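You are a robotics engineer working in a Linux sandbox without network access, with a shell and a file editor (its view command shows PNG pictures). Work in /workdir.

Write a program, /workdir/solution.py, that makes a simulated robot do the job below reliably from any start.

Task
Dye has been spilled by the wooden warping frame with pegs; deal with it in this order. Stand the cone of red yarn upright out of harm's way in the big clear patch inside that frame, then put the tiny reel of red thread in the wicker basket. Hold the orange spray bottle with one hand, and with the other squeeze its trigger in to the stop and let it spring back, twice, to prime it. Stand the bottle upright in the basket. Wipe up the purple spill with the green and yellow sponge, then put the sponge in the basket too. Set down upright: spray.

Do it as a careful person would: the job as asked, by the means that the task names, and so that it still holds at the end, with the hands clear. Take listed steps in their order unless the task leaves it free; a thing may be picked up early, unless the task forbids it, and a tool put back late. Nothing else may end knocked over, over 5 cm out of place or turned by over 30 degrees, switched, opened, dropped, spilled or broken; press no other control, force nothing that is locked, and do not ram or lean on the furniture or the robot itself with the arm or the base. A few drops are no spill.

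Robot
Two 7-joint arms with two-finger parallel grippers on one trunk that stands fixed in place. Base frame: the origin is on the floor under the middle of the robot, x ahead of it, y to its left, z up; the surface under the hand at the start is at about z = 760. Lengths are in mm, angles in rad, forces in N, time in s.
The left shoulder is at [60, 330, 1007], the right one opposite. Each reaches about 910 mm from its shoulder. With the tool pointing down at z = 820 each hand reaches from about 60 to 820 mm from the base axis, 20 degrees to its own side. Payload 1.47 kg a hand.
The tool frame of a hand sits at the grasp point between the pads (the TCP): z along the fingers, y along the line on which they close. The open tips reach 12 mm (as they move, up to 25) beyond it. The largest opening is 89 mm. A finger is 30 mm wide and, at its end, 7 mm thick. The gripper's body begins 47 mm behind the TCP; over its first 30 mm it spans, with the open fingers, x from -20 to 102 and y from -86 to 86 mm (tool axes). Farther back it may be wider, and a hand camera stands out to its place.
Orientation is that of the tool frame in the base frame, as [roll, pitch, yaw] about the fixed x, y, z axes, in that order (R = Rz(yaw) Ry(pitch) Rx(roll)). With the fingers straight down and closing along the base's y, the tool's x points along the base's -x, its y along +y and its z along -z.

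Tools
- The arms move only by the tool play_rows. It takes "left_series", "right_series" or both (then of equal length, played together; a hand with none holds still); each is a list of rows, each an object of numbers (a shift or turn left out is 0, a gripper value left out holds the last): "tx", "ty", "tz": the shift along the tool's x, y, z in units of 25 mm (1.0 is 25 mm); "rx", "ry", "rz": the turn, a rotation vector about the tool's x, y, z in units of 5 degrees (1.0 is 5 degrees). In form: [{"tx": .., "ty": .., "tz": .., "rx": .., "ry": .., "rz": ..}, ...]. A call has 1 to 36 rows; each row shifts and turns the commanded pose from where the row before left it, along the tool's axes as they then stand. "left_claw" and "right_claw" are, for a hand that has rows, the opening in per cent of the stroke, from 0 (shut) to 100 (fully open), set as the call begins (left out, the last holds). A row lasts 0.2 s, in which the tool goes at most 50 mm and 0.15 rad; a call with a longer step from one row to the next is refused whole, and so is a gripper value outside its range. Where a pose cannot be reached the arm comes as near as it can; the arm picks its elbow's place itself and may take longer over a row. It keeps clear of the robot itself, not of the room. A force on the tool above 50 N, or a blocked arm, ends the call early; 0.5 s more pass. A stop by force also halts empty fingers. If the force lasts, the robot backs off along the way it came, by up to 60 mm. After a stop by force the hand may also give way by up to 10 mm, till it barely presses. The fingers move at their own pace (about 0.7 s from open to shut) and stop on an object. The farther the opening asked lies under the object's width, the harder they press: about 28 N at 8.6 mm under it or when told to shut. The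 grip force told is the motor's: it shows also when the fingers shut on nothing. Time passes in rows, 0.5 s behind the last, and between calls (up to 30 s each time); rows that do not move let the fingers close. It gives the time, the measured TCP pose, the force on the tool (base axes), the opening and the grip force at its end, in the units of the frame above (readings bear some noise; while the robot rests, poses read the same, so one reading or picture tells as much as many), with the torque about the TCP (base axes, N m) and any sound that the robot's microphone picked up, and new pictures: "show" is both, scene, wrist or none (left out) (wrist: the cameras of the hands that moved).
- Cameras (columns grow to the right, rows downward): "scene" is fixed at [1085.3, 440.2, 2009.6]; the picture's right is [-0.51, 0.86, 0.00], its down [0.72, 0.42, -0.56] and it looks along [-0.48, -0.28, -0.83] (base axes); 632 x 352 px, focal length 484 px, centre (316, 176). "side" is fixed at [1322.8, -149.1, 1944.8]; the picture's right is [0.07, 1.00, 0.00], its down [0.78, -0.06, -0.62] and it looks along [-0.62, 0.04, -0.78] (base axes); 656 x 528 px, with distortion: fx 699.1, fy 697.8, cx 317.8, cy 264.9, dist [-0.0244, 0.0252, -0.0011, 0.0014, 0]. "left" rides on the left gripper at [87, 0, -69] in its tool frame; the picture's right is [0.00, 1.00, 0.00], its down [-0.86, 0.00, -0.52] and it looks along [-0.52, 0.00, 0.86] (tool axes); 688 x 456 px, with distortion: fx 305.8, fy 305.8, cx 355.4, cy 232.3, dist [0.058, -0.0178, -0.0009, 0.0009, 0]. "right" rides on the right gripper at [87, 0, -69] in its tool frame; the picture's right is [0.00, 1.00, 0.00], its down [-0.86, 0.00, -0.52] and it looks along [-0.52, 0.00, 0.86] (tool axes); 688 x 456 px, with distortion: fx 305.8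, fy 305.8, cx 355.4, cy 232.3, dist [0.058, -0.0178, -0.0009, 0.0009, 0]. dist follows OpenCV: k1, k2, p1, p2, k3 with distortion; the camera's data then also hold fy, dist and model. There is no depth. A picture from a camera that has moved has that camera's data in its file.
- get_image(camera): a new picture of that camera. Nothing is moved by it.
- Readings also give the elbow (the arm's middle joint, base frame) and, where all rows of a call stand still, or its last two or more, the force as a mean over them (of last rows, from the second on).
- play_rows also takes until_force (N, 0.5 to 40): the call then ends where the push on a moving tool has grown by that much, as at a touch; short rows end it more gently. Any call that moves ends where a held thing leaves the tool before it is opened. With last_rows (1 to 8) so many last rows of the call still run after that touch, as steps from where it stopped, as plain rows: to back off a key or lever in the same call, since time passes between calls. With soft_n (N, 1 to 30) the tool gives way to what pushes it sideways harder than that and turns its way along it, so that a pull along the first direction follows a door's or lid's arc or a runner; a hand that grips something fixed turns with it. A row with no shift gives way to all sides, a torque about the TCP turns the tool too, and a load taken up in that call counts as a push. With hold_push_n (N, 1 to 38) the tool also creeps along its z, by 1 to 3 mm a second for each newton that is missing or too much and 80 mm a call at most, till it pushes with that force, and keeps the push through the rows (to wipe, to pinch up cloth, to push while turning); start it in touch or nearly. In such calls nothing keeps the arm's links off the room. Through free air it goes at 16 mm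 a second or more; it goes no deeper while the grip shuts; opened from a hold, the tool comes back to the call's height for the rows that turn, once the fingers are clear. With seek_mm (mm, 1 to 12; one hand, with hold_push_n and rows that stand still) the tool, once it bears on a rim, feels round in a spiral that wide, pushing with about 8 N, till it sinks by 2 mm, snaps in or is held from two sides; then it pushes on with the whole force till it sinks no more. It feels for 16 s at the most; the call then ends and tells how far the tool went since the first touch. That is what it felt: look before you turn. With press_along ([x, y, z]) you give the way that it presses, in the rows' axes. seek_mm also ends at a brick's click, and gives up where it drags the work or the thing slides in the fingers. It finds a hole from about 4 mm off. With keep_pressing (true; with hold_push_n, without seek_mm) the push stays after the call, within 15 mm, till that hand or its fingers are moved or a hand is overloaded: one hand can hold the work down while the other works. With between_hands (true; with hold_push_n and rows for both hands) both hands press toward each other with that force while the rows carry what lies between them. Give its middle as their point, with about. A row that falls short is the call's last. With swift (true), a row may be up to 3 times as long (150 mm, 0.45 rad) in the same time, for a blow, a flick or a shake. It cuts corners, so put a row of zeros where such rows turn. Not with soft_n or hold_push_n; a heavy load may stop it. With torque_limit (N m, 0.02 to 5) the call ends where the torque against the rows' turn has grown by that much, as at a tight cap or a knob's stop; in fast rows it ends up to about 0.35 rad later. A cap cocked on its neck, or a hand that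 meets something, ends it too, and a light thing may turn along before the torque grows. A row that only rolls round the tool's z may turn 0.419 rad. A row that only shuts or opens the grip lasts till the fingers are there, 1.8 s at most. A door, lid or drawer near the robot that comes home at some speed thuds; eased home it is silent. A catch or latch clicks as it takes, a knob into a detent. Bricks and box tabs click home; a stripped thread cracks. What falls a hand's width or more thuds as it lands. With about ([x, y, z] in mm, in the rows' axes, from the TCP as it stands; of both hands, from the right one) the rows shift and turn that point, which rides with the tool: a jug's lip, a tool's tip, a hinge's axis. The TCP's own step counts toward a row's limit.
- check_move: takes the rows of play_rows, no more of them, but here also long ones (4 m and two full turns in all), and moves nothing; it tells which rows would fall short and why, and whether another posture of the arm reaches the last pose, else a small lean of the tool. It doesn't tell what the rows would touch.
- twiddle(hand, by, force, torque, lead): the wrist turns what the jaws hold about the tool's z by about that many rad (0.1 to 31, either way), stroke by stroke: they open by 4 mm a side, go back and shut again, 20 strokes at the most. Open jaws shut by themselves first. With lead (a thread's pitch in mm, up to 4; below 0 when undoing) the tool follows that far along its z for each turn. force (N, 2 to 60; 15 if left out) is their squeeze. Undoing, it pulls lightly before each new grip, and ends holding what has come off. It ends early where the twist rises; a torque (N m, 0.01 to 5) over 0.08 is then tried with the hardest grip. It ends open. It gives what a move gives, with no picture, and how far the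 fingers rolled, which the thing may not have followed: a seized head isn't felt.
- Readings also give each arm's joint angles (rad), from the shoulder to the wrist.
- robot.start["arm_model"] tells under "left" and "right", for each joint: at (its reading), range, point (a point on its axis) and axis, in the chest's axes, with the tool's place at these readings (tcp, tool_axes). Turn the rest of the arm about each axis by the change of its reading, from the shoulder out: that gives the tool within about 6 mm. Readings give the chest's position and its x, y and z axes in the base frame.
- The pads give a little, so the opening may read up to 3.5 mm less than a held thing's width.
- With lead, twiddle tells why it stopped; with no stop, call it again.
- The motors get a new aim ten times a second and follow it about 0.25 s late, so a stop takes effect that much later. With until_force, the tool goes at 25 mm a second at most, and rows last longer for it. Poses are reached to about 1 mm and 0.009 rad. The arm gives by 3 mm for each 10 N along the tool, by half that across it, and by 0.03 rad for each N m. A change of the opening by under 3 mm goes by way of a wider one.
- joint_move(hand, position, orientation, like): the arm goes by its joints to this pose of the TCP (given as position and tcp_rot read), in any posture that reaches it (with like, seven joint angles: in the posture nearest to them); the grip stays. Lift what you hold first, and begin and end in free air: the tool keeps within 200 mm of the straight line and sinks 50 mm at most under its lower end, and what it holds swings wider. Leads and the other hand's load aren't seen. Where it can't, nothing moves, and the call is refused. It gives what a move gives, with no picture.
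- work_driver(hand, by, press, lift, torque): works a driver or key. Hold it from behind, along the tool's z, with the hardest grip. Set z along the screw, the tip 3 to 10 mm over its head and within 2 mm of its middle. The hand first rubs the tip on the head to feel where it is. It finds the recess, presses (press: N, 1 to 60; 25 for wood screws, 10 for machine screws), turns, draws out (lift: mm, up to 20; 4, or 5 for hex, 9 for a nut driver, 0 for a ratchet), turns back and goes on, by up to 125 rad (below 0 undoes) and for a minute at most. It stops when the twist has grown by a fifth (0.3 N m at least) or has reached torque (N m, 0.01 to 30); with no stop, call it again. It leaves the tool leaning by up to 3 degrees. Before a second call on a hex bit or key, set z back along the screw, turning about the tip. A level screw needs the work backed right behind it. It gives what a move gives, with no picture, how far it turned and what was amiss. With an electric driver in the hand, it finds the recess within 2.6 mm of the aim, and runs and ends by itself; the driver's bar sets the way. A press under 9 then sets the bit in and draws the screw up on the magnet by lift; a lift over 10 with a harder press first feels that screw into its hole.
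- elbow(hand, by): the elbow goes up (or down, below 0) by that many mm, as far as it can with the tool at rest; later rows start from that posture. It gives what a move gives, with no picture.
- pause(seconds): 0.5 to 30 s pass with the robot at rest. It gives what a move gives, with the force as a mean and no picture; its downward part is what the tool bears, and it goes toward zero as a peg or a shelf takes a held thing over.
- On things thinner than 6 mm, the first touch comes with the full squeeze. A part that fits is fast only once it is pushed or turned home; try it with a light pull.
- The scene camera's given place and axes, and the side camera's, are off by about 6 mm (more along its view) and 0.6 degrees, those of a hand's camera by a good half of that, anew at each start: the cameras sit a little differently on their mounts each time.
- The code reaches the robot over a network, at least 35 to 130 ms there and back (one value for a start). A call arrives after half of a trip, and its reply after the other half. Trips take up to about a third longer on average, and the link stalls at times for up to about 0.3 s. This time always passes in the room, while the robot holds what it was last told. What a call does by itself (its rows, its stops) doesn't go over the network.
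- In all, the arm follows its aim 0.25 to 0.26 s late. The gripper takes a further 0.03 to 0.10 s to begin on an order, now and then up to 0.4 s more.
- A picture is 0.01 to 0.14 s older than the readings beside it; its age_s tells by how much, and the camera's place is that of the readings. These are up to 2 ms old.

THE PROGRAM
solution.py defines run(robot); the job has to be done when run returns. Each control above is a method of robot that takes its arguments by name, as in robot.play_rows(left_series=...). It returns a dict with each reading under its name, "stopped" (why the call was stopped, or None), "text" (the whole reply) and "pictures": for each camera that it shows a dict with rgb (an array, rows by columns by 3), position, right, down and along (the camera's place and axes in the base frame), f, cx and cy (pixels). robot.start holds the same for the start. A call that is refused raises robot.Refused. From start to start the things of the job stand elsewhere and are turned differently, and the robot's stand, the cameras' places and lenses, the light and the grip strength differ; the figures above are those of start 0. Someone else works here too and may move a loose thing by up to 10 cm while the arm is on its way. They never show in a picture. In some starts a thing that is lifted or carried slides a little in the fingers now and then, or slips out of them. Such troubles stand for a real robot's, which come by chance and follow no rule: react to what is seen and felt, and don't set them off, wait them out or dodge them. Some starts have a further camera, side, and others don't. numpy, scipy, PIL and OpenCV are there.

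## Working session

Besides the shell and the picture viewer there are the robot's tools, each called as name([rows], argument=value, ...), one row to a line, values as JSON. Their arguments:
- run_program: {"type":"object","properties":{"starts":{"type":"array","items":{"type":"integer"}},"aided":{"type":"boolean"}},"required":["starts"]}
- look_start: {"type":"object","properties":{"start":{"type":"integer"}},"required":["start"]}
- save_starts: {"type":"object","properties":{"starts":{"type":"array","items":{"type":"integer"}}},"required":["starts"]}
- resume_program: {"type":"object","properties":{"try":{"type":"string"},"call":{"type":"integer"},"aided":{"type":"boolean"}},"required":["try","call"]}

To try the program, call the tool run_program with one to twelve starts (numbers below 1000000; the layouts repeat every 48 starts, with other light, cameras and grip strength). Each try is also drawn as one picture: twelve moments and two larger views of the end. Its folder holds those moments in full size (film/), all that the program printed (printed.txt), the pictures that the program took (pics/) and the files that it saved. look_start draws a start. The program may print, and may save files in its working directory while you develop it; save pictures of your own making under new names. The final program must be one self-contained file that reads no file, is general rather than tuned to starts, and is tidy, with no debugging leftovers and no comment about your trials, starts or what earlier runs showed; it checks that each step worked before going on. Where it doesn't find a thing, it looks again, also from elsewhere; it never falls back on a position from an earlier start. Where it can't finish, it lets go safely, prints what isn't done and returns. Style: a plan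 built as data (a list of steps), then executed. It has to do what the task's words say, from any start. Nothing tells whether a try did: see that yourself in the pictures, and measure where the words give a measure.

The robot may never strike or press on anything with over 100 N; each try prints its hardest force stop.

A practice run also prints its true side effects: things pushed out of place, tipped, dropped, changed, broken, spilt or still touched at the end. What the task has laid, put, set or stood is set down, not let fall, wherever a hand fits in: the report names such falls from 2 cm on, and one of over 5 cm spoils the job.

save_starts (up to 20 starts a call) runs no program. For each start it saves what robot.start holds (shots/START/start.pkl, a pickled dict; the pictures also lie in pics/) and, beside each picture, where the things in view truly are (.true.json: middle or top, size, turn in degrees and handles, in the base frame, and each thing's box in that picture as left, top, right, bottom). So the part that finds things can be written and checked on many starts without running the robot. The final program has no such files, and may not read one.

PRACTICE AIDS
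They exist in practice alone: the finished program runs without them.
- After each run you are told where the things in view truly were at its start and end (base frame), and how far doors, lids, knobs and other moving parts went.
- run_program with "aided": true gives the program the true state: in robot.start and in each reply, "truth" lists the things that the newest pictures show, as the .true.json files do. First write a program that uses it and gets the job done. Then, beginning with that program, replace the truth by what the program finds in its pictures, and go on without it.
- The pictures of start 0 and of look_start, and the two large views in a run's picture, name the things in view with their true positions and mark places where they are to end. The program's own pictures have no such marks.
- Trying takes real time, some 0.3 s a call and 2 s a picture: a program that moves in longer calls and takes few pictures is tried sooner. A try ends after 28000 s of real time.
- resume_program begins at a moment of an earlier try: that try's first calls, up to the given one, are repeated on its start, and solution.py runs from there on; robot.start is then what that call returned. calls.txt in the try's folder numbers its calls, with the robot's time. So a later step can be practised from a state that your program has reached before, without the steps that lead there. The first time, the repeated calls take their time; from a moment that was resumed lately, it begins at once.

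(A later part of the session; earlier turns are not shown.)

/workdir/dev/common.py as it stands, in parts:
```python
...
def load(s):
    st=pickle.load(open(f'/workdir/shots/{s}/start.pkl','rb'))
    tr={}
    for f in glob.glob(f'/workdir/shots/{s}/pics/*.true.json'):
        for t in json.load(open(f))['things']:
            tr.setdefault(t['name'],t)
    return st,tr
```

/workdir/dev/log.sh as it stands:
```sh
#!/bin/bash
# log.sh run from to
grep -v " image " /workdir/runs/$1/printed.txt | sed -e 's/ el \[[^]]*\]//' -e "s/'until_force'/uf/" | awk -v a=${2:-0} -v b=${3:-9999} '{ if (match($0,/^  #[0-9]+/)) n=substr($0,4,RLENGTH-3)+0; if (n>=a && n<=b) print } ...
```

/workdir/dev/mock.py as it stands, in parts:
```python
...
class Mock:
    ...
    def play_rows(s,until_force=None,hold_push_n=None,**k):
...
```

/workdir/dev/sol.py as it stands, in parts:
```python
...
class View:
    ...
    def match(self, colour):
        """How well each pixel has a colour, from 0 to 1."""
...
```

```bash
cd /workdir/dev; ./log.sh 013_start7 25 300 175 | grep -v "fingers <recover\|back_off <recover" | awk 'length>0' | head -230
```

```text
  #25 t=57 l 2r {'left_claw': 100.0} at [788, 39, 910] tilt 40 w 89.0 g 0 F [-0.7, -0.4, -0.1] [fingers <let_go <lower]  
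  #26 t=59 l 9r  at [787, 39, 1031] tilt 40 w 89.0 g 0 F [0.9, -0.5, 0.9] [move <back_off <lower]  
     look ('left',) 0.1s: cone[790, 38, 847] e[3, 1, 0]  
   done cpu 2s dye 5008 patch [792, 39, 760]
== put the reel of red thread in the basket
  #28 t=64 l 20r  at [348, 507, 1100] tilt 0 w 89.0 g 0 F [-0.7, 0.4, -0.1] [move <travel <park]  
     look ('scene', 'left', 'right') 0.6s: cone[790, 38, 847] e[3, 1, 0]; bottle[496, -250, 872] e[-11, 11, 0] a-177; basket[464, 226, 804] e[4, -4, 0] a-1; sponge[366, -57, 7
  #33 t=69 r 2r {'right_claw': 67.4} at [350, -510, 1100] tilt 0 w 60.4 g 0 F [0.3, 0.7, 0.4] [fingers <take <take_for]  
  #34 t=74 r 23r  at [374, 86, 1031] tilt 30 w 60.4 g 0 F [-0.3, 0.2, 0.5] [move <travel <take]  
     look ('right',) 0.2s: basket[460, 229, 804] e[0, -1, 0] a1; sponge[370, -51, 776] e[2, 4, 0] a-1; reel[380, 100, 782] e[3, 1, 0]  
  #36 t=75 r 1r  at [372, 89, 1030] tilt 30 w 60.4 g 0 F [0.3, 0.2, 0.0] [move <take <take_for]  
  #37 t=83 r 36r {uf: 6.0} at [373, 89, 852] tilt 30 w 60.4 g 0 F [-0.6, 0.4, 0.3] [move <feel <take]  
  #38 t=84 r 1r {uf: 6.0} at [373, 89, 847] tilt 30 w 60.4 g 0 F [-0.3, -0.3, -0.3] [move <feel <take]  
     look ('right',) 0.1s: basket[462, 228, 804] e[2, -2, 0] a0; reel[380, 101, 782] e[3, 2, 0]  
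  #40 t=87 r 10r {uf: 6.0} at [373, 90, 801] tilt 30 w 60.4 g 0 F [0.4, -0.5, 0.3] [move <feel <take]  
     look ('right',) 0.5s: basket[462, 228, 804] e[2, -2, 0] a1; reel[380, 102, 782] e[3, 3, 0]  
  #42 t=88 r 1r {uf: 6.0} at [373, 90, 805] tilt 30 w 60.4 g 0 F [0.1, -0.5, 0.5] [move <feel <take]  
  #43 t=90 r 2r {'right_claw': 0.0} at [373, 90, 805] tilt 30 w 27.4 g 28 F [0.2, 0.8, -0.1] [fingers <take <take_for]  
  #44 t=91 r 3r  at [373, 90, 821] tilt 30 w 27.4 g 28 F [-0.1, 0.3, 0.7] [move <take_for <fetch]  
  #46 t=95 r 17r  at [491, 258, 888] tilt 30 w 27.4 g 28 F [-0.6, -0.7, 0.6] [move <travel <set_down]  
     look ('right',) 0.2s: basket[460, 228, 804] e[0, -2, 0] a0; reel*[500, 268, 865] e[3, 3, 1]  (refit 1156->1323 q0.75->0.83 d[0, 0, 0] a4)
  #49 t=98 r 4r  at [489, 259, 888] tilt 30 w 27.4 g 28 F [0.0, 0.1, -0.4] [move <travel <set_down]  
  #50 t=101 r 13r {uf: 4.0} at [490, 258, 827] tilt 30 w 27.4 g 28 F [-0.3, 0.2, -0.1] [move <lower <set_down]  
  #51 t=103 r 15r {uf: 3.0} at [490, 259, 814] tilt 30 w 27.4 g 28 F [0.1, 0.1, 0.1] [move <lower <set_down] STOP stopped in row 10 (right hand): the force on the tool changed
  #52 t=104 r 2r {'right_claw': 44.9} at [490, 259, 813] tilt 30 w 40.0 g 0 F [-0.2, -0.2, -0.2] [fingers <let_go <lower]  
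  #53 t=108 r 15r  at [489, 260, 1031] tilt 30 w 40.0 g 0 F [-0.6, -0.5, 0.2] [move <back_off <lower]  
     look ('right',) 0.1s: basket[462, 230, 804] e[2, 0, 0] a0; reel[499, 266, 790] e[3, 1, 0]  
   done cpu 5s dye 5008 patch [792, 39, 760]
== prime the spray bottle
  #55 t=114 r 23r  at [348, -511, 1101] tilt 0 w 40.0 g 0 F [0.3, 0.3, 0.6] [move <travel <park]  
     look ('scene', 'left', 'right') 0.7s: cone[790, 38, 847] e[3, 1, 0]; bottle[496, -250, 872] e[-11, 11, 0] a-177; basket[462, 230, 804] e[2, 0, 0] a0; sponge[370, -51, 776
  #60 t=117 r 2r {'right_claw': 78.7} at [348, -510, 1100] tilt 0 w 69.7 g 0 F [-0.4, 0.9, -0.5] [fingers <take <take_for]  
  #61 t=120 r 12r  at [505, -253, 1045] tilt 10 w 69.7 g 0 F [0.5, -0.7, -0.3] [move <travel <take]  
     look ('right',) 0.9s: bottle[505, -262, 872] e[-2, -1, 0] a0; basket[462, 230, 804] e[2, 0, 0] a0  
  #63 t=122 r 1r  at [506, -253, 1045] tilt 10 w 69.7 g 0 F [-0.5, 0.2, 0.4] [move <back_off <take]  
  #65 t=124 r 2r {'right_claw': 78.7} at [506, -253, 1045] tilt 10 w 69.7 g 0 F [-0.4, 0.3, 0.9] [fingers <take <take_for]  
  #66 t=126 r 4r  at [497, -258, 1044] tilt 10 w 69.7 g 0 F [-0.2, 0.4, -0.2] [move <travel <take]  
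     look ('right',) 0.2s: bottle[505, -263, 872] e[-2, -2, 0] a0; basket[462, 230, 804] e[2, 0, 0] a0  
  #68 t=127 r 1r  at [497, -258, 1044] tilt 10 w 69.7 g 0 F [0.3, -0.4, -0.5] [move <take <take_for]  
  #69 t=128 r 5r {uf: 6.0} at [496, -260, 1021] tilt 10 w 69.7 g 0 F [0.5, 0.1, 0.1] [move <feel <take]  
     look ('right',) 0.2s: bottle[504, -264, 872] e[-3, -3, 0] a2; basket[462, 230, 804] e[2, 0, 0] a0  
  #71 t=131 r 10r {uf: 6.0} at [494, -262, 977] tilt 10 w 69.7 g 0 F [0.1, 0.5, 0.1] [move <feel <take]  
     look ('right',) 0.1s: bottle[506, -266, 872] e[-1, -5, 0] a3  
  #73 t=132 r 1r {uf: 6.0} at [496, -263, 976] tilt 10 w 69.7 g 0 F [-0.3, -0.4, -0.8] [move <feel <take]  
  #74 t=134 r 2r {'right_claw': 0.0} at [496, -263, 977] tilt 10 w 24.2 g 28 F [0.4, -0.7, -0.3] [fingers <take <take_for]  
  #75 t=135 r 3r  at [496, -263, 993] tilt 10 w 24.2 g 28 F [-0.1, -0.3, -6.1] [move <take_for <fetch]  
  #77 t=139 r 14r  at [496, 9, 991] tilt 10 w 24.2 g 28 F [-0.7, 0.1, -5.1] [move <travel <set_down]  
     look ('right',) 0.2s: bottle*[504, 14, 888] e[1, 0, 1] a-0; basket[461, 225, 804] e[1, -5, 0] a-0; reel[496, 258, 790] e[0, -7, 0]  (refit 5146->5594 q0.87->0.90 d[1, 1, 
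  #80 t=142 r 4r  at [496, 9, 991] tilt 10 w 24.2 g 27 F [0.6, 0.4, -4.0] [move <travel <set_down]  
  #81 t=144 r 15r {uf: 3.0} at [497, 8, 977] tilt 10 w 24.2 g 28 F [0.0, -0.2, -4.0] [move <lower <set_down] STOP stopped in row 10 (right hand): the force on the tool changed
  #82 t=146 r 2r {'right_claw': 61.8} at [496, 8, 977] tilt 10 w 54.8 g 0 F [-0.4, 0.3, 0.1] [fingers <let_go <lower]  
  #83 t=147 r 4r  at [495, 8, 1031] tilt 10 w 54.8 g 0 F [0.5, 0.8, 0.5] [move <back_off <lower]  
     look ('right',) 0.2s: bottle[503, 13, 872] e[-2, -2, 0] a-1; basket[460, 225, 804] e[0, -5, 0] a-1; sponge[376, -54, 776] e[8, 1, 0] a2; reel[496, 259, 790] e[0, -6, 0]  
  #85 t=152 r 19r  at [349, -512, 1099] tilt 1 w 54.8 g 0 F [-0.3, -0.1, -0.3] [move <travel <park]  
  #87 t=154 l 2r {'left_claw': 78.7} at [348, 507, 1100] tilt 0 w 70.2 g 0 F [-0.2, 0.7, 0.1] [fingers <take <take_for]  
  #88 t=158 l 17r  at [490, 7, 1044] tilt 20 w 70.2 g 0 F [-0.1, 0.3, 0.4] [move <travel <take]  
     look ('left',) 0.3s: bottle[505, 17, 872] e[0, 2, 0] a0; basket[461, 229, 804] e[1, -1, 0] a-0; sponge[374, -52, 776] e[6, 3, 0] a-0; reel[496, 265, 790] e[0, 0, 0]  
  #90 t=159 l 1r  at [496, 12, 1044] tilt 20 w 70.2 g 0 F [0.4, -0.4, 0.2] [move <take <take_for]  
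  #91 t=161 l 5r {uf: 6.0} at [497, 12, 1020] tilt 20 w 70.2 g 0 F [-0.1, 0.3, 1.1] [move <feel <take]  
     look ('left',) 0.2s: bottle[504, 17, 872] e[-1, 2, 0] a-1; basket[461, 229, 804] e[1, -1, 0] a-0; sponge[375, -52, 776] e[7, 3, 0] a-1; reel[496, 264, 790] e[0, -1, 0]  
  #93 t=164 l 10r {uf: 6.0} at [495, 13, 974] tilt 20 w 70.2 g 0 F [0.3, -0.4, -0.5] [move <feel <take]  
     look ('left',) 0.1s: bottle[504, 18, 872] e[-1, 3, 0] a-0; basket[460, 229, 804] e[0, -1, 0] a-0; reel[496, 263, 790] e[0, -2, 0]  
  #95 t=166 l 2r {'left_claw': 0.0} at [495, 12, 974] tilt 20 w 23.9 g 28 F [0.5, -0.5, 0.9] [fingers <take <take_for]  
  #96 t=167 l 3r  at [496, 12, 992] tilt 20 w 23.9 g 28 F [-0.3, -0.2, -6.0] [move <take_for <fetch]  
  #97 t=170 l 10r  at [429, -29, 1034] tilt 20 w 0.0 g 22 F [-1.6, -0.7, 0.1] [move <travel <prime] STOP stopped in row 9 (left hand): the held thing left the tool; the comman
  #98 t=171 l 2r {'left_claw': 0.0} at [430, -28, 1034] tilt 20 w 0.0 g 21 F [0.4, 0.1, -1.1] [fingers <check_grip <move]  
prime the spray bottle: the spray bottle slipped out of the fingers
  #103 t=179 l 17r  at [347, 511, 1101] tilt 0 w 55.0 g 0 F [0.7, 0.1, -0.1] [move <travel <park]  
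     look ('scene', 'left', 'right') 4.2s: cone[790, 38, 847] e[3, 1, 0]; bottle[506, 17, 872] e[0, 3, 0] a0; basket[460, 229, 804] e[0, -1, 0] a-0; sponge[375, -52, 776] e[7,
  #108 t=186 l 2r {'left_claw': 78.7} at [348, 511, 1101] tilt 0 w 70.1 g 0 F [0.5, -0.4, -0.9] [fingers <take <take_for]  
  #109 t=190 l 17r  at [495, 10, 1045] tilt 20 w 70.1 g 0 F [-0.1, -0.1, 0.3] [move <travel <take]  
     look ('left',) 0.2s: bottle[506, 17, 872] e[0, 3, 0] a1; basket[461, 229, 804] e[1, -1, 0] a0; sponge[375, -52, 776] e[7, 3, 0] a-1; reel[497, 265, 790] e[1, 0, 0]  
  #111 t=191 l 1r  at [495, 10, 1046] tilt 20 w 70.1 g 0 F [0.0, 0.0, 0.7] [move <take <take_for]  
  #112 t=193 l 6r {uf: 6.0} at [495, 10, 1020] tilt 20 w 70.1 g 0 F [-0.5, -0.1, 0.1] [move <feel <take]  
     look ('left',) 0.2s: bottle[505, 17, 872] e[-1, 3, 0] a0; basket[460, 229, 804] e[0, -1, 0] a-0; sponge[374, -52, 776] e[6, 3, 0] a-0; reel[496, 264, 790] e[0, -1, 0]  
  #114 t=196 l 10r {uf: 6.0} at [496, 9, 975] tilt 20 w 70.1 g 0 F [-0.4, -0.3, -0.2] [move <feel <take]  
     look ('left',) 0.1s: bottle[505, 18, 872] e[-1, 4, 0] a-1; basket[460, 229, 804] e[0, -1, 0] a0; reel[496, 264, 790] e[0, -1, 0]  
  #116 t=197 l 1r {uf: 6.0} at [494, 10, 974] tilt 20 w 70.1 g 0 F [0.2, 0.0, -1.3] [move <feel <take]  
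  #117 t=198 l 2r {'left_claw': 0.0} at [495, 10, 975] tilt 20 w 24.1 g 28 F [0.3, 0.0, 0.2] [fingers <take <take_for]  
  #118 t=200 l 3r  at [495, 10, 993] tilt 20 w 24.1 g 28 F [0.1, -0.4, -5.5] [move <take_for <fetch]  
  #119 t=202 l 9r  at [397, -52, 1036] tilt 20 w 24.1 g 28 F [-0.1, -0.3, -5.7] [move <travel <prime]  
  #120 t=204 r 2r {'right_claw': 100.0} at [349, -512, 1099] tilt 0 w 89.1 g 0 F [-0.3, -0.3, -0.2] [fingers <prime <carry_out]  
  #121 t=207 r 16r  at [413, -140, 976] tilt 90 w 89.1 g 0 F [0.1, 0.4, -0.5] [move <prime <carry_out]  
  #123 t=209 r 3r  at [412, -112, 970] tilt 90 w 89.1 g 0 F [-0.2, 0.1, 0.9] [move <prime <carry_out]  
  #124 t=212 r 13r {uf: 6.0} at [411, -53, 968] tilt 90 w 89.1 g 0 F [0.1, 0.2, -0.1] [move <feel <prime]  
  #125 t=213 r 2r  at [408, -52, 968] tilt 90 w 89.1 g 0 F [-0.8, 1.1, 0.9] [move <prime <carry_out]  
  #126 t=215 r 2r {'right_claw': 0.0} at [410, -55, 968] tilt 90 w 50.2 g 27 F [1.2, -4.2, -0.6] [fingers <prime <carry_out]  heard: click
  #127 t=217 r 2r {'right_claw': 87.6} at [410, -56, 967] tilt 90 w 78.2 g 0 F [-0.9, 0.1, -0.3] [fingers <prime <carry_out]  
  #130 t=220 r 1r  at [408, -52, 967] tilt 90 w 78.2 g 0 F [-0.5, 0.3, -1.0] [move <prime <carry_out]  
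  #131 t=222 r 2r {'right_claw': 0.0} at [410, -55, 966] tilt 90 w 49.4 g 27 F [-0.1, -5.3, -0.5] [fingers <prime <carry_out]  heard: click
  #132 t=224 r 2r {'right_claw': 87.6} at [410, -56, 965] tilt 90 w 77.9 g 0 F [0.5, 0.1, 0.3] [fingers <prime <carry_out]  
  #134 t=227 r 2r {'right_claw': 100.0} at [410, -56, 965] tilt 90 w 89.1 g 0 F [0.2, -0.4, 0.2] [fingers <prime <carry_out]  
  #135 t=229 r 8r  at [412, -143, 977] tilt 90 w 89.1 g 0 F [0.7, 0.3, -0.6] [move <prime <carry_out]  
  #136 t=231 r 6r  at [412, -141, 1176] tilt 90 w 89.1 g 0 F [-0.7, 0.1, -0.3] [move <prime <carry_out]  
  #137 t=234 r 15r  at [349, -509, 1098] tilt 0 w 89.1 g 0 F [-0.3, -1.1, -0.3] [move <travel <park]  
   done cpu 13s dye 5008 patch [792, 39, 760]
== stand the spray bottle in the basket
  #139 t=239 l 18r  at [422, 262, 1087] tilt 20 w 24.1 g 28 F [-0.9, 0.5, -5.2] [move <travel <set_down]  
     look ('left',) 0.4s: bottle*[432, 271, 979] e[2, 1, 0] a0; basket[460, 233, 804] e[0, 3, 0] a0; sponge[372, -48, 776] e[4, 7, 0] a2; reel[496, 269, 790] e[0, 4, 0] HOLD C
  #142 t=241 l 4r  at [421, 266, 1094] tilt 19 w 24.1 g 27 F [0.0, -0.3, -5.0] [move <travel <set_down]  
  #143 t=246 l 19r {uf: 4.0} at [420, 265, 1001] tilt 19 w 24.1 g 28 F [0.9, 0.0, -4.7] [move <lower <set_down]  
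  #144 t=248 l 14r {uf: 3.0} at [422, 266, 989] tilt 19 w 24.1 g 28 F [0.7, -0.3, -3.3] [move <lower <set_down] STOP stopped in row 10 (left hand): the force on the tool chang
  #145 t=250 l 2r {'left_claw': 61.8} at [422, 266, 989] tilt 19 w 54.7 g 0 F [0.2, 0.4, 0.0] [fingers <let_go <lower]  
  #146 t=251 l 3r  at [422, 265, 1030] tilt 19 w 54.7 g 0 F [-0.6, 0.1, -0.6] [move <back_off <lower]  
     look ('left',) 0.1s: bottle[428, 273, 880] e[0, 2, 0] a-2; basket[459, 234, 804] e[-1, 4, 0] a0; reel[496, 269, 790] e[0, 4, 0]  
   done cpu 1s dye 5008 patch [792, 39, 760]
== wipe up the spill
  #148 t=254 l 10r  at [352, 510, 1101] tilt 0 w 54.7 g 0 F [0.1, 0.0, -0.5] [move <travel <park]  
  #149 t=258 r 18r  at [498, -119, 1068] tilt 15 w 89.1 g 0 F [-0.7, -0.4, 0.8] [move <travel <look_at]  
     look ('right',) 0.1s: basket[459, 234, 804] e[-1, 4, 0] a0; sponge[373, -58, 776] e[5, -3, 0] a-0; reel[496, 269, 790] e[0, 4, 0]  
     look ('left',) 0.2s: bottle[428, 273, 880] e[0, 2, 0] a-2; basket[459, 234, 804] e[-1, 4, 0] a0; sponge[373, -58, 776] e[5, -3, 0] a-0  
  #153 t=264 r 2r {'right_claw': 94.4} at [497, -119, 1068] tilt 15 w 84.0 g 0 F [0.8, -1.0, -0.7] [fingers <take <take_for]  
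  #154 t=266 r 7r  at [372, -57, 1031] tilt 0 w 84.0 g 0 F [0.6, -0.1, 0.5] [move <travel <take]  
     look ('right',) 0.1s: sponge[369, -57, 776] e[1, -2, 0] a-0  
  #156 t=267 r 1r  at [369, -56, 1031] tilt 0 w 84.0 g 0 F [-0.7, 0.2, -0.5] [move <take <take_for]  
  #157 t=275 r 36r {uf: 6.0} at [367, -56, 854] tilt 0 w 84.0 g 0 F [0.5, -0.1, -0.3] [move <feel <take]  
  #158 t=276 r 3r {uf: 6.0} at [367, -56, 840] tilt 0 w 84.0 g 0 F [-0.4, 0.2, -0.1] [move <feel <take]  
     look ('right',) 0.1s: sponge[368, -57, 776] e[0, -2, 0] a-0  
  #160 t=279 r 10r {uf: 6.0} at [368, -57, 791] tilt 0 w 84.0 g 0 F [0.8, 0.3, -0.9] [move <feel <take]  
     look ('right',) 0.1s: sponge[369, -57, 776] e[1, -2, 0] a1  
  #162 t=281 r 2r {'right_claw': 40.4} at [369, -55, 794] tilt 0 w 39.0 g 11 F [-1.5, -0.6, 5.5] [fingers <take <take_for]  
  #163 t=282 r 3r  at [369, -57, 808] tilt 0 w 38.5 g 9 F [-0.3, 0.5, 0.0] [move <take_for <fetch]  
  #164 t=285 r 9r  at [513, -50, 822] tilt 0 w 38.5 g 10 F [0.0, 0.4, -0.1] [move <travel <wipe]  
  #165 t=288 r 17r {uf: 3.0} at [513, -49, 798] tilt 0 w 38.5 g 10 F [-0.4, -0.9, 2.6] [move <wipe <carry_out] STOP stopped in row 10 (right hand): the force on the tool chang
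  #166 t=291 r 13r {'hold_push_n': 6.0} at [573, -154, 793] tilt 0 w 38.9 g 10 F [-1.7, 1.7, 4.2] [move <wipe <carry_out]  
  #167 t=292 r 3r {'hold_push_n': 6.0} at [557, -168, 793] tilt 0 w 38.9 g 10 F [2.7, 2.7, 5.8] [move <wipe <carry_out]  
  #168 t=295 r 13r {'hold_push_n': 6.0} at [493, -64, 793] tilt 0 w 38.9 g 10 F [1.1, -2.6, 5.2] [move <wipe <carry_out]  
  #169 t=298 r 12r {'hold_push_n': 6.0} at [552, -161, 793] tilt 0 w 38.9 g 10 F [-3.0, 2.3, 5.6] [move <wipe <carry_out]  
  #170 t=300 r 3r {'hold_push_n': 6.0} at [573, -158, 792] tilt 1 w 38.9 g 11 F [-4.6, -0.5, 6.9] [move <wipe <carry_out]  
  #171 t=303 r 13r {'hold_push_n': 6.0} at [518, -52, 792] tilt 1 w 38.9 g 11 F [2.8, -3.7, 7.0] [move <wipe <carry_out]  
  #172 t=305 r 5r  at [514, -48, 829] tilt 1 w 38.2 g 9 F [-0.2, 0.5, -0.2] [move <wipe <carry_out]  
  #173 t=308 r 12r  at [494, -129, 962] tilt 15 w 38.2 g 9 F [-0.2, -0.6, 0.0] [move <travel <look_at]  
     look ('right',) 0.1s: sponge*[500, -126, 929] sl13 e[0, 0, -11] HOLD CHANGED (refit 13349->21626 q0.68->0.94 d[2, 1, -17] a2)
     look ('left',) 0.1s: bottle[428, 273, 880] e[0, 2, 0] a-2; basket[459, 234, 804] e[-1, 4, 0] a0; sponge*[500, -126, 929] sl13 e[0, 0, -11]  
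   done cpu 5s dye 0 patch [792, 39, 760]
== put the sponge in the basket
  #177 t=313 r 14r  at [446, 14, 824] tilt 2 w 38.2 g 9 F [-1.1, 0.3, 0.0] [move <travel <set_down]  
     look ('right',) 0.1s: sponge*[445, 14, 791] e[-2, -1, -11] a-0  (refit 21621->21720 q0.94->0.93 d[0, 0, 1] a0)
  #180 t=315 r 4r  at [446, 14, 825] tilt 2 w 38.2 g 8 F [-0.4, -0.4, -0.4] [move <travel <set_down]  
  #181 t=319 r 15r {uf: 3.0} at [445, 13, 798] tilt 2 w 38.2 g 10 F [-0.6, 0.1, 2.0] [move <lower <set_down]  
  #182 t=320 r 2r {'right_claw': 74.2} at [445, 13, 796] tilt 2 w 65.7 g 0 F [-0.4, 0.2, 0.8] [fingers <let_go <lower]  
  #183 t=324 r 16r  at [444, 14, 1029] tilt 2 w 65.7 g 0 F [0.2, 0.5, -0.1] [move <back_off <lower]  
     look ('right',) 0.2s: sponge[385, 1, 776] e[-62, -11, -215] a85  
  #185 t=330 r 19r  at [351, -510, 1101] tilt 0 w 65.7 g 0 F [-0.1, -0.3, -0.3] [move <travel <park]  
  #187 t=332 l 2r {'left_claw': 94.4} at [352, 510, 1101] tilt 0 w 83.5 g 0 F [-0.5, 0.5, 0.6] [fingers <take <take_for]  
  #188 t=337 l 23r  at [390, -12, 1032] tilt 0 w 83.5 g 0 F [0.1, -0.6, -0.6] [move <travel <take]  
     look ('left',) 0.3s: basket[459, 231, 804] e[-1, 1, 0] a-0; reel[494, 262, 790] e[-2, -3, 0]  
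  #190 t=338 l 1r  at [390, -12, 1032] tilt 0 w 83.5 g 0 F [0.0, -0.2, 0.4] [move <back_off <take]  
  #191 t=343 l 23r  at [351, 511, 1102] tilt 0 w 83.5 g 0 F [0.7, -0.6, -0.7] [move <travel <park]  
     look ('scene', 'left', 'right') 1.2s: cone[790, 38, 847] e[3, 1, 0]; bottle[428, 273, 880] e[0, 2, 0] a-2; basket[459, 231, 804] e[-1, 1, 0] a-0; sponge[310, -411, 776] e
  #196 t=347 r 2r {'right_claw': 94.4} at [351, -509, 1101] tilt 0 w 83.3 g 0 F [0.7, -0.1, -1.1] [fingers <take <take_for]  
  #197 t=350 r 15r  at [307, -410, 1029] tilt 30 w 83.3 g 0 F [-0.1, 0.2, 0.8] [move <travel <take]  
     look ('right',) 0.1s:   
  #199 t=351 r 1r  at [307, -410, 1029] tilt 30 w 83.3 g 0 F [-0.2, 1.2, 0.6] [move <back_off <take]  
  #200 t=355 r 15r  at [350, -509, 1100] tilt 0 w 83.3 g 0 F [-1.1, -0.3, 0.4] [move <travel <park]  heard: thud, thud
     look ('scene', 'left', 'right') 1.4s: cone[790, 38, 847] e[3, 1, 0]; bottle[428, 273, 880] e[0, 2, 0] a-2; basket[459, 231, 804] e[-1, 1, 0] a-0; reel[494, 262, 790] e[-2
  #204 t=360 r 13r  at [280, -401, 1072] tilt 15 w 83.3 g 0 F [0.6, -0.8, 0.9] [move <travel <look_at]  
     look ('right',) 0.3s:   
  #206 t=363 r 10r  at [374, -164, 1070] tilt 15 w 83.3 g 0 F [-0.1, 0.7, -0.3] [move <travel <look_at]  
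     look ('right',) 0.1s:   
  #208 t=368 r 18r  at [350, -510, 1100] tilt 0 w 83.3 g 0 F [-0.1, -0.3, -0.5] [move <travel <park]  
  #209 t=372 l 18r  at [373, 164, 1074] tilt 15 w 83.5 g 0 F [0.6, 0.3, 0.3] [move <travel <look_at]  
     look ('left',) 0.2s: bottle[428, 267, 880] e[0, -4, 0] a2; basket[459, 230, 804] e[-1, 0, 0] a1; reel[496, 266, 790] e[0, 1, 0]  
  #211 t=376 l 18r  at [348, 512, 1098] tilt 0 w 83.5 g 0 F [0.5, -0.3, 0.0] [move <travel <park]  
  #212 t=380 r 13r  at [372, -439, 1071] tilt 15 w 83.3 g 0 F [-0.2, -0.4, 0.3] [move <travel <look_at]  
     look ('right',) 0.3s:   
  #214 t=383 r 10r  at [570, -253, 1069] tilt 15 w 83.3 g 0 F [0.2, -0.5, 1.5] [move <travel <look_at]  
     look ('right',) 0.1s:   
  #216 t=387 r 16r  at [350, -508, 1100] tilt 0 w 83.3 g 0 F [-0.1, -0.2, 0.3] [move <travel <park]  
  #217 t=391 l 17r  at [570, 205, 1070] tilt 15 w 83.5 g 0 F [0.2, -0.1, 0.6] [move <travel <look_at]  
     look ('left',) 0.2s: bottle[435, 270, 880] e[7, -1, 0] a1; basket[464, 231, 804] e[4, 1, 0] a-0; reel[500, 266, 790] e[4, 1, 0]  
  #219 t=394 l 12r  at [262, 25, 1069] tilt 15 w 83.5 g 0 F [-1.1, -1.0, -0.5] [move <travel <look_at]  
     look ('left',) 0.2s: bottle[435, 270, 880] e[7, -1, 0] a1; basket[464, 231, 804] e[4, 1, 0] a-0; reel[500, 266, 790] e[4, 1, 0]  
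put the sponge in the basket: the sponge is not to be seen
  #225 t=403 l 22r  at [350, 510, 1100] tilt 1 w 83.5 g 0 F [-0.1, -0.6, -0.3] [move <travel <park]  
     look ('scene', 'left', 'right') 1.2s: cone[790, 38, 847] e[3, 1, 0]; bottle[435, 270, 880] e[7, -1, 0] a1; basket[464, 231, 804] e[4, 1, 0] a-0; reel[500, 266, 790] e[4, 
     look ('scene', 'left', 'right') 1.2s: cone[790, 38, 847] e[3, 1, 0]; bottle[435, 270, 880] e[7, -1, 0] a1; basket[464, 231, 804] e[4, 1, 0] a-0; reel[500, 266, 790] e[4, 
  #232 t=410 r 18r  at [372, -165, 1072] tilt 15 w 83.3 g 0 F [-0.5, -0.4, -0.7] [move <travel <look_at]  
     look ('right',) 0.3s:   
  #234 t=415 r 18r  at [348, -511, 1101] tilt 0 w 83.3 g 0 F [0.6, -0.6, -0.1] [move <travel <park]  
  #235 t=419 l 18r  at [373, 164, 1072] tilt 15 w 83.5 g 0 F [-1.0, 0.0, 0.8] [move <travel <look_at]  
     look ('left',) 0.3s: bottle[428, 267, 880] e[0, -4, 0] a1; basket[460, 230, 804] e[0, 0, 0] a-0; reel[496, 265, 790] e[0, 0, 0]  
  #237 t=424 l 18r  at [349, 510, 1100] tilt 0 w 83.5 g 0 F [-0.2, 0.3, -0.2] [move <travel <park]  
  #238 t=427 r 13r  at [370, -440, 1072] tilt 15 w 83.3 g 0 F [-0.3, 0.1, 0.1] [move <travel <look_at]  
     look ('right',) 0.2s:   
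  #240 t=430 r 10r  at [569, -253, 1072] tilt 15 w 83.3 g 0 F [-0.2, -0.1, -0.5] [move <travel <look_at]  
     look ('right',) 0.3s: basket[461, 222, 804] e[1, -8, 0] a1  
  #242 t=435 r 16r  at [348, -510, 1102] tilt 0 w 83.3 g 0 F [-0.5, 0.2, -0.8] [move <travel <park]  
  #243 t=439 l 17r  at [569, 206, 1070] tilt 15 w 83.5 g 0 F [-0.3, 0.4, -0.2] [move <travel <look_at]  
     look ('left',) 0.2s: bottle[435, 271, 880] e[7, 0, 0] a-1; basket[464, 231, 804] e[4, 1, 0] a-0; reel[499, 265, 790] e[3, 0, 0]  
  #245 t=442 l 12r  at [263, 25, 1070] tilt 15 w 83.5 g 0 F [-0.3, 0.1, 1.2] [move <travel <look_at]  
     look ('left',) 0.2s: bottle[435, 271, 880] e[7, 0, 0] a-1; basket[464, 231, 804] e[4, 1, 0] a-0; reel[499, 265, 790] e[3, 0, 0]  
put the sponge in the basket: the sponge is not to be seen
  #251 t=451 l 22r  at [350, 508, 1099] tilt 0 w 83.5 g 0 F [0.1, -1.1, -0.3] [move <travel <park]  
     look ('scene', 'left', 'right') 1.2s: cone[790, 38, 847] e[3, 1, 0]; bottle[435, 271, 880] e[7, 0, 0] a-1; basket[464, 231, 804] e[4, 1, 0] a-0; reel[499, 265, 790] e[3, 
     look ('scene', 'left', 'right') 1.2s: cone[790, 38, 847] e[3, 1, 0]; bottle[435, 271, 880] e[7, 0, 0] a-1; basket[464, 231, 804] e[4, 1, 0] a-0; reel[499, 265, 790] e[3, 
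  #258 t=459 r 18r  at [372, -163, 1070] tilt 15 w 83.3 g 0 F [-0.5, -0.2, 0.1] [move <travel <look_at]  
     look ('right',) 0.3s:   
  #260 t=464 r 18r  at [352, -511, 1101] tilt 0 w 83.3 g 0 F [0.9, -0.8, -0.8] [move <travel <park]  
  #261 t=468 l 18r  at [374, 164, 1070] tilt 15 w 83.5 g 0 F [-0.9, 0.5, -0.1] [move <travel <look_at]  
     look ('left',) 0.4s: bottle[428, 267, 880] e[0, -4, 0] a1; basket[460, 230, 804] e[0, 0, 0] a1; reel[496, 265, 790] e[0, 0, 0]  
  #263 t=472 l 18r  at [350, 509, 1101] tilt 0 w 83.5 g 0 F [0.3, -0.6, -0.2] [move <travel <park]  
  #264 t=476 r 13r  at [371, -440, 1069] tilt 15 w 83.3 g 0 F [0.5, -0.8, 0.1] [move <travel <look_at]  
     look ('right',) 0.3s:   
  #266 t=479 r 10r  at [571, -251, 1070] tilt 15 w 83.3 g 0 F [0.2, -0.6, -0.2] [move <travel <look_at]  
     look ('right',) 0.3s: basket[461, 222, 804] e[1, -8, 0] a1  
  #268 t=483 r 16r  at [346, -511, 1101] tilt 0 w 83.3 g 0 F [-0.6, 0.0, 0.4] [move <travel <park]  
  #269 t=487 l 17r  at [570, 207, 1071] tilt 15 w 83.5 g 0 F [-0.1, 0.5, 0.3] [move <travel <look_at]  
     look ('left',) 0.2s: bottle[435, 270, 880] e[7, -1, 0] a-1; basket[464, 231, 804] e[4, 1, 0] a-0; reel[499, 266, 790] e[3, 1, 0]  
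  #271 t=491 l 12r  at [263, 23, 1071] tilt 15 w 83.5 g 0 F [-0.2, -0.1, 0.4] [move <travel <look_at]  
     look ('left',) 0.2s: bottle[435, 270, 880] e[7, -1, 0] a-1; basket[464, 231, 804] e[4, 1, 0] a-0; reel[499, 266, 790] e[3, 1, 0]  
put the sponge in the basket: the sponge is not to be seen
  #277 t=500 l 22r  at [350, 512, 1096] tilt 0 w 83.5 g 0 F [0.4, -0.5, -0.1] [move <travel <park]  
     look ('scene', 'left', 'right') 1.3s: cone[790, 38, 847] e[3, 1, 0]; bottle[435, 270, 880] e[7, -1, 0] a-1; basket[464, 231, 804] e[4, 1, 0] a-0; reel[499, 266, 790] e[3,
     look ('scene', 'left', 'right') 1.3s: cone[790, 38, 847] e[3, 1, 0]; bottle[435, 270, 880] e[7, -1, 0] a-1; basket[464, 231, 804] e[4, 1, 0] a-0; reel[499, 266, 790] e[3,
  #284 t=507 r 18r  at [374, -163, 1070] tilt 15 w 83.3 g 0 F [0.3, 0.2, 0.5] [move <travel <look_at]  
     look ('right',) 0.3s:   
  #286 t=512 r 18r  at [351, -513, 1100] tilt 0 w 83.3 g 0 F [-0.1, 0.4, -0.5] [move <travel <park]  
  #287 t=516 l 18r  at [371, 165, 1071] tilt 15 w 83.5 g 0 F [0.4, -0.4, -0.9] [move <travel <look_at]  
     look ('left',) 0.4s: bottle[427, 266, 880] e[-1, -5, 0] a0; basket[460, 230, 804] e[0, 0, 0] a1; reel[497, 266, 790] e[1, 1, 0]  
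  #289 t=521 l 18r  at [351, 510, 1101] tilt 0 w 83.5 g 0 F [-0.5, -0.5, 0.7] [move <travel <park]  
  #290 t=524 r 12r  at [369, -438, 1070] tilt 15 w 83.3 g 0 F [-0.4, 0.1, 0.5] [move <travel <look_at]  
     look ('right',) 0.3s:   
  #292 t=527 r 10r  at [568, -254, 1071] tilt 14 w 83.3 g 0 F [-0.4, -0.3, -0.2] [move <travel <look_at]  
     look ('right',) 0.1s:   
  #294 t=531 r 16r  at [348, -508, 1102] tilt 0 w 83.3 g 0 F [0.1, 0.7, -0.2] [move <travel <park]  
  #295 t=535 l 17r  at [568, 205, 1071] tilt 15 w 83.5 g 0 F [0.2, 0.7, -0.2] [move <travel <look_at]  
     look ('left',) 0.2s: bottle[435, 270, 880] e[7, -1, 0] a0; basket[464, 231, 804] e[4, 1, 0] a-0; reel[500, 266, 790] e[4, 1, 0]  
  #297 t=538 l 12r  at [261, 27, 1073] tilt 15 w 83.5 g 0 F [0.5, 0.5, -0.8] [move <travel <look_at]  
     look ('left',) 0.2s: bottle[435, 270, 880] e[7, -1, 0] a0; basket[464, 231, 804] e[4, 1, 0] a-0; reel[500, 266, 790] e[4, 1, 0]  
```

```bash
cd /workdir/runs/013_start7; ls pics | head -8; ls pics | wc -l; python3 - <<'E'
import pickle,numpy as np
L=pickle.load(open('looks.pkl','rb'))
for l in L:
    if 150<l['n']<202: print(l['n'],l['cams'],l['first'],{k:v for k,v in l['truth'].get('sponge',{}).items() if k not in('name','box')}, 'sponge' in l['fresh'])
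E
cat /workdir/dev/pic.py; ls film
```

```text
000_left.json
000_left.png
000_right.json
000_right.png
000_scene.json
000_scene.png
000_side.json
000_side.png
232
151 ('left',) 39 {'centre': [368.0, -55.0, 776.0], 'corners': [[419.0, -72.0, 777.0], [403.0, -14.0, 763.0], [317.0, -38.0, 763.0], [333.0, -96.0, 763.0]], 'top_z': 792.0} True
155 ('right',) 40 {'centre': [368.0, -55.0, 776.0], 'corners': [[419.0, -72.0, 777.0], [403.0, -14.0, 763.0], [317.0, -38.0, 763.0], [333.0, -96.0, 763.0]], 'top_z': 792.0} True
159 ('right',) 41 {'centre': [368.0, -55.0, 776.0], 'corners': [[419.0, -72.0, 777.0], [403.0, -14.0, 763.0], [317.0, -38.0, 763.0], [333.0, -96.0, 763.0]], 'top_z': 792.0} True
161 ('right',) 42 {'centre': [368.0, -55.0, 776.0], 'corners': [[419.0, -72.0, 777.0], [403.0, -14.0, 763.0], [317.0, -38.0, 763.0], [333.0, -96.0, 763.0]], 'top_z': 792.0} True
174 ('right',) 43 {'centre': [500.0, -126.0, 940.0], 'corners': [[553.0, -136.0, 939.0], [526.0, -79.0, 939.0], [447.0, -120.0, 942.0], [472.0, -171.0, 942.0]], 'top_z': 966.0} True
175 ('left',) 44 {'centre': [500.0, -126.0, 940.0], 'corners': [[553.0, -136.0, 939.0], [526.0, -79.0, 939.0], [447.0, -120.0, 942.0], [472.0, -171.0, 942.0]], 'top_z': 965.0} True
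178 ('right',) 45 {'centre': [447.0, 15.0, 802.0], 'corners': [[500.0, 9.0, 792.0], [468.0, 64.0, 791.0], [396.0, 22.0, 789.0], [428.0, -33.0, 789.0]], 'top_z': 821.0} True
184 ('right',) 46 {'centre': [447.0, 12.0, 991.0], 'corners': [[502.0, 6.0, 985.0], [470.0, 62.0, 997.0], [392.0, 18.0, 996.0], [424.0, -38.0, 985.0]], 'top_z': 1013.0} True
189 ('left',) 47 {'centre': [348.0, -510.0, 1064.0], 'corners': [[379.0, -555.0, 1069.0], [380.0, -465.0, 1070.0], [316.0, -465.0, 1059.0], [315.0, -555.0, 1057.0]], 'top_z': 1086.0} True
194 ('scene', 'left', 'right') 48 {'centre': [348.0, -510.0, 1064.0], 'corners': [[379.0, -555.0, 1068.0], [380.0, -465.0, 1070.0], [316.0, -465.0, 1059.0], [315.0, -555.0, 1057.0]], 'top_z': 1086.0} True
198 ('right',) 51 {'centre': [296.0, -419.0, 1002.0], 'corners': [[345.0, -394.0, 993.0], [252.0, -386.0, 1004.0], [248.0, -445.0, 1011.0], [341.0, -453.0, 1000.0]], 'top_z': 1036.0} True
from ov import *
import re
def picture(f):
    p=json.load(open(f.replace('.png','.json'))); p['rgb']=cv2.imread(f)[:,:,::-1].copy(); return p
def view_of(f): return View(picture(f),near='scene' not in f and 'side' not in f)
00_0s.png
01_44s.png
02_83s.png
03_120s.png
04_170s.png
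05_225s.png
06_282s.png
07_376s.png
08_452s.png
09_502s.png
10_549s.png
11_596s.png
```

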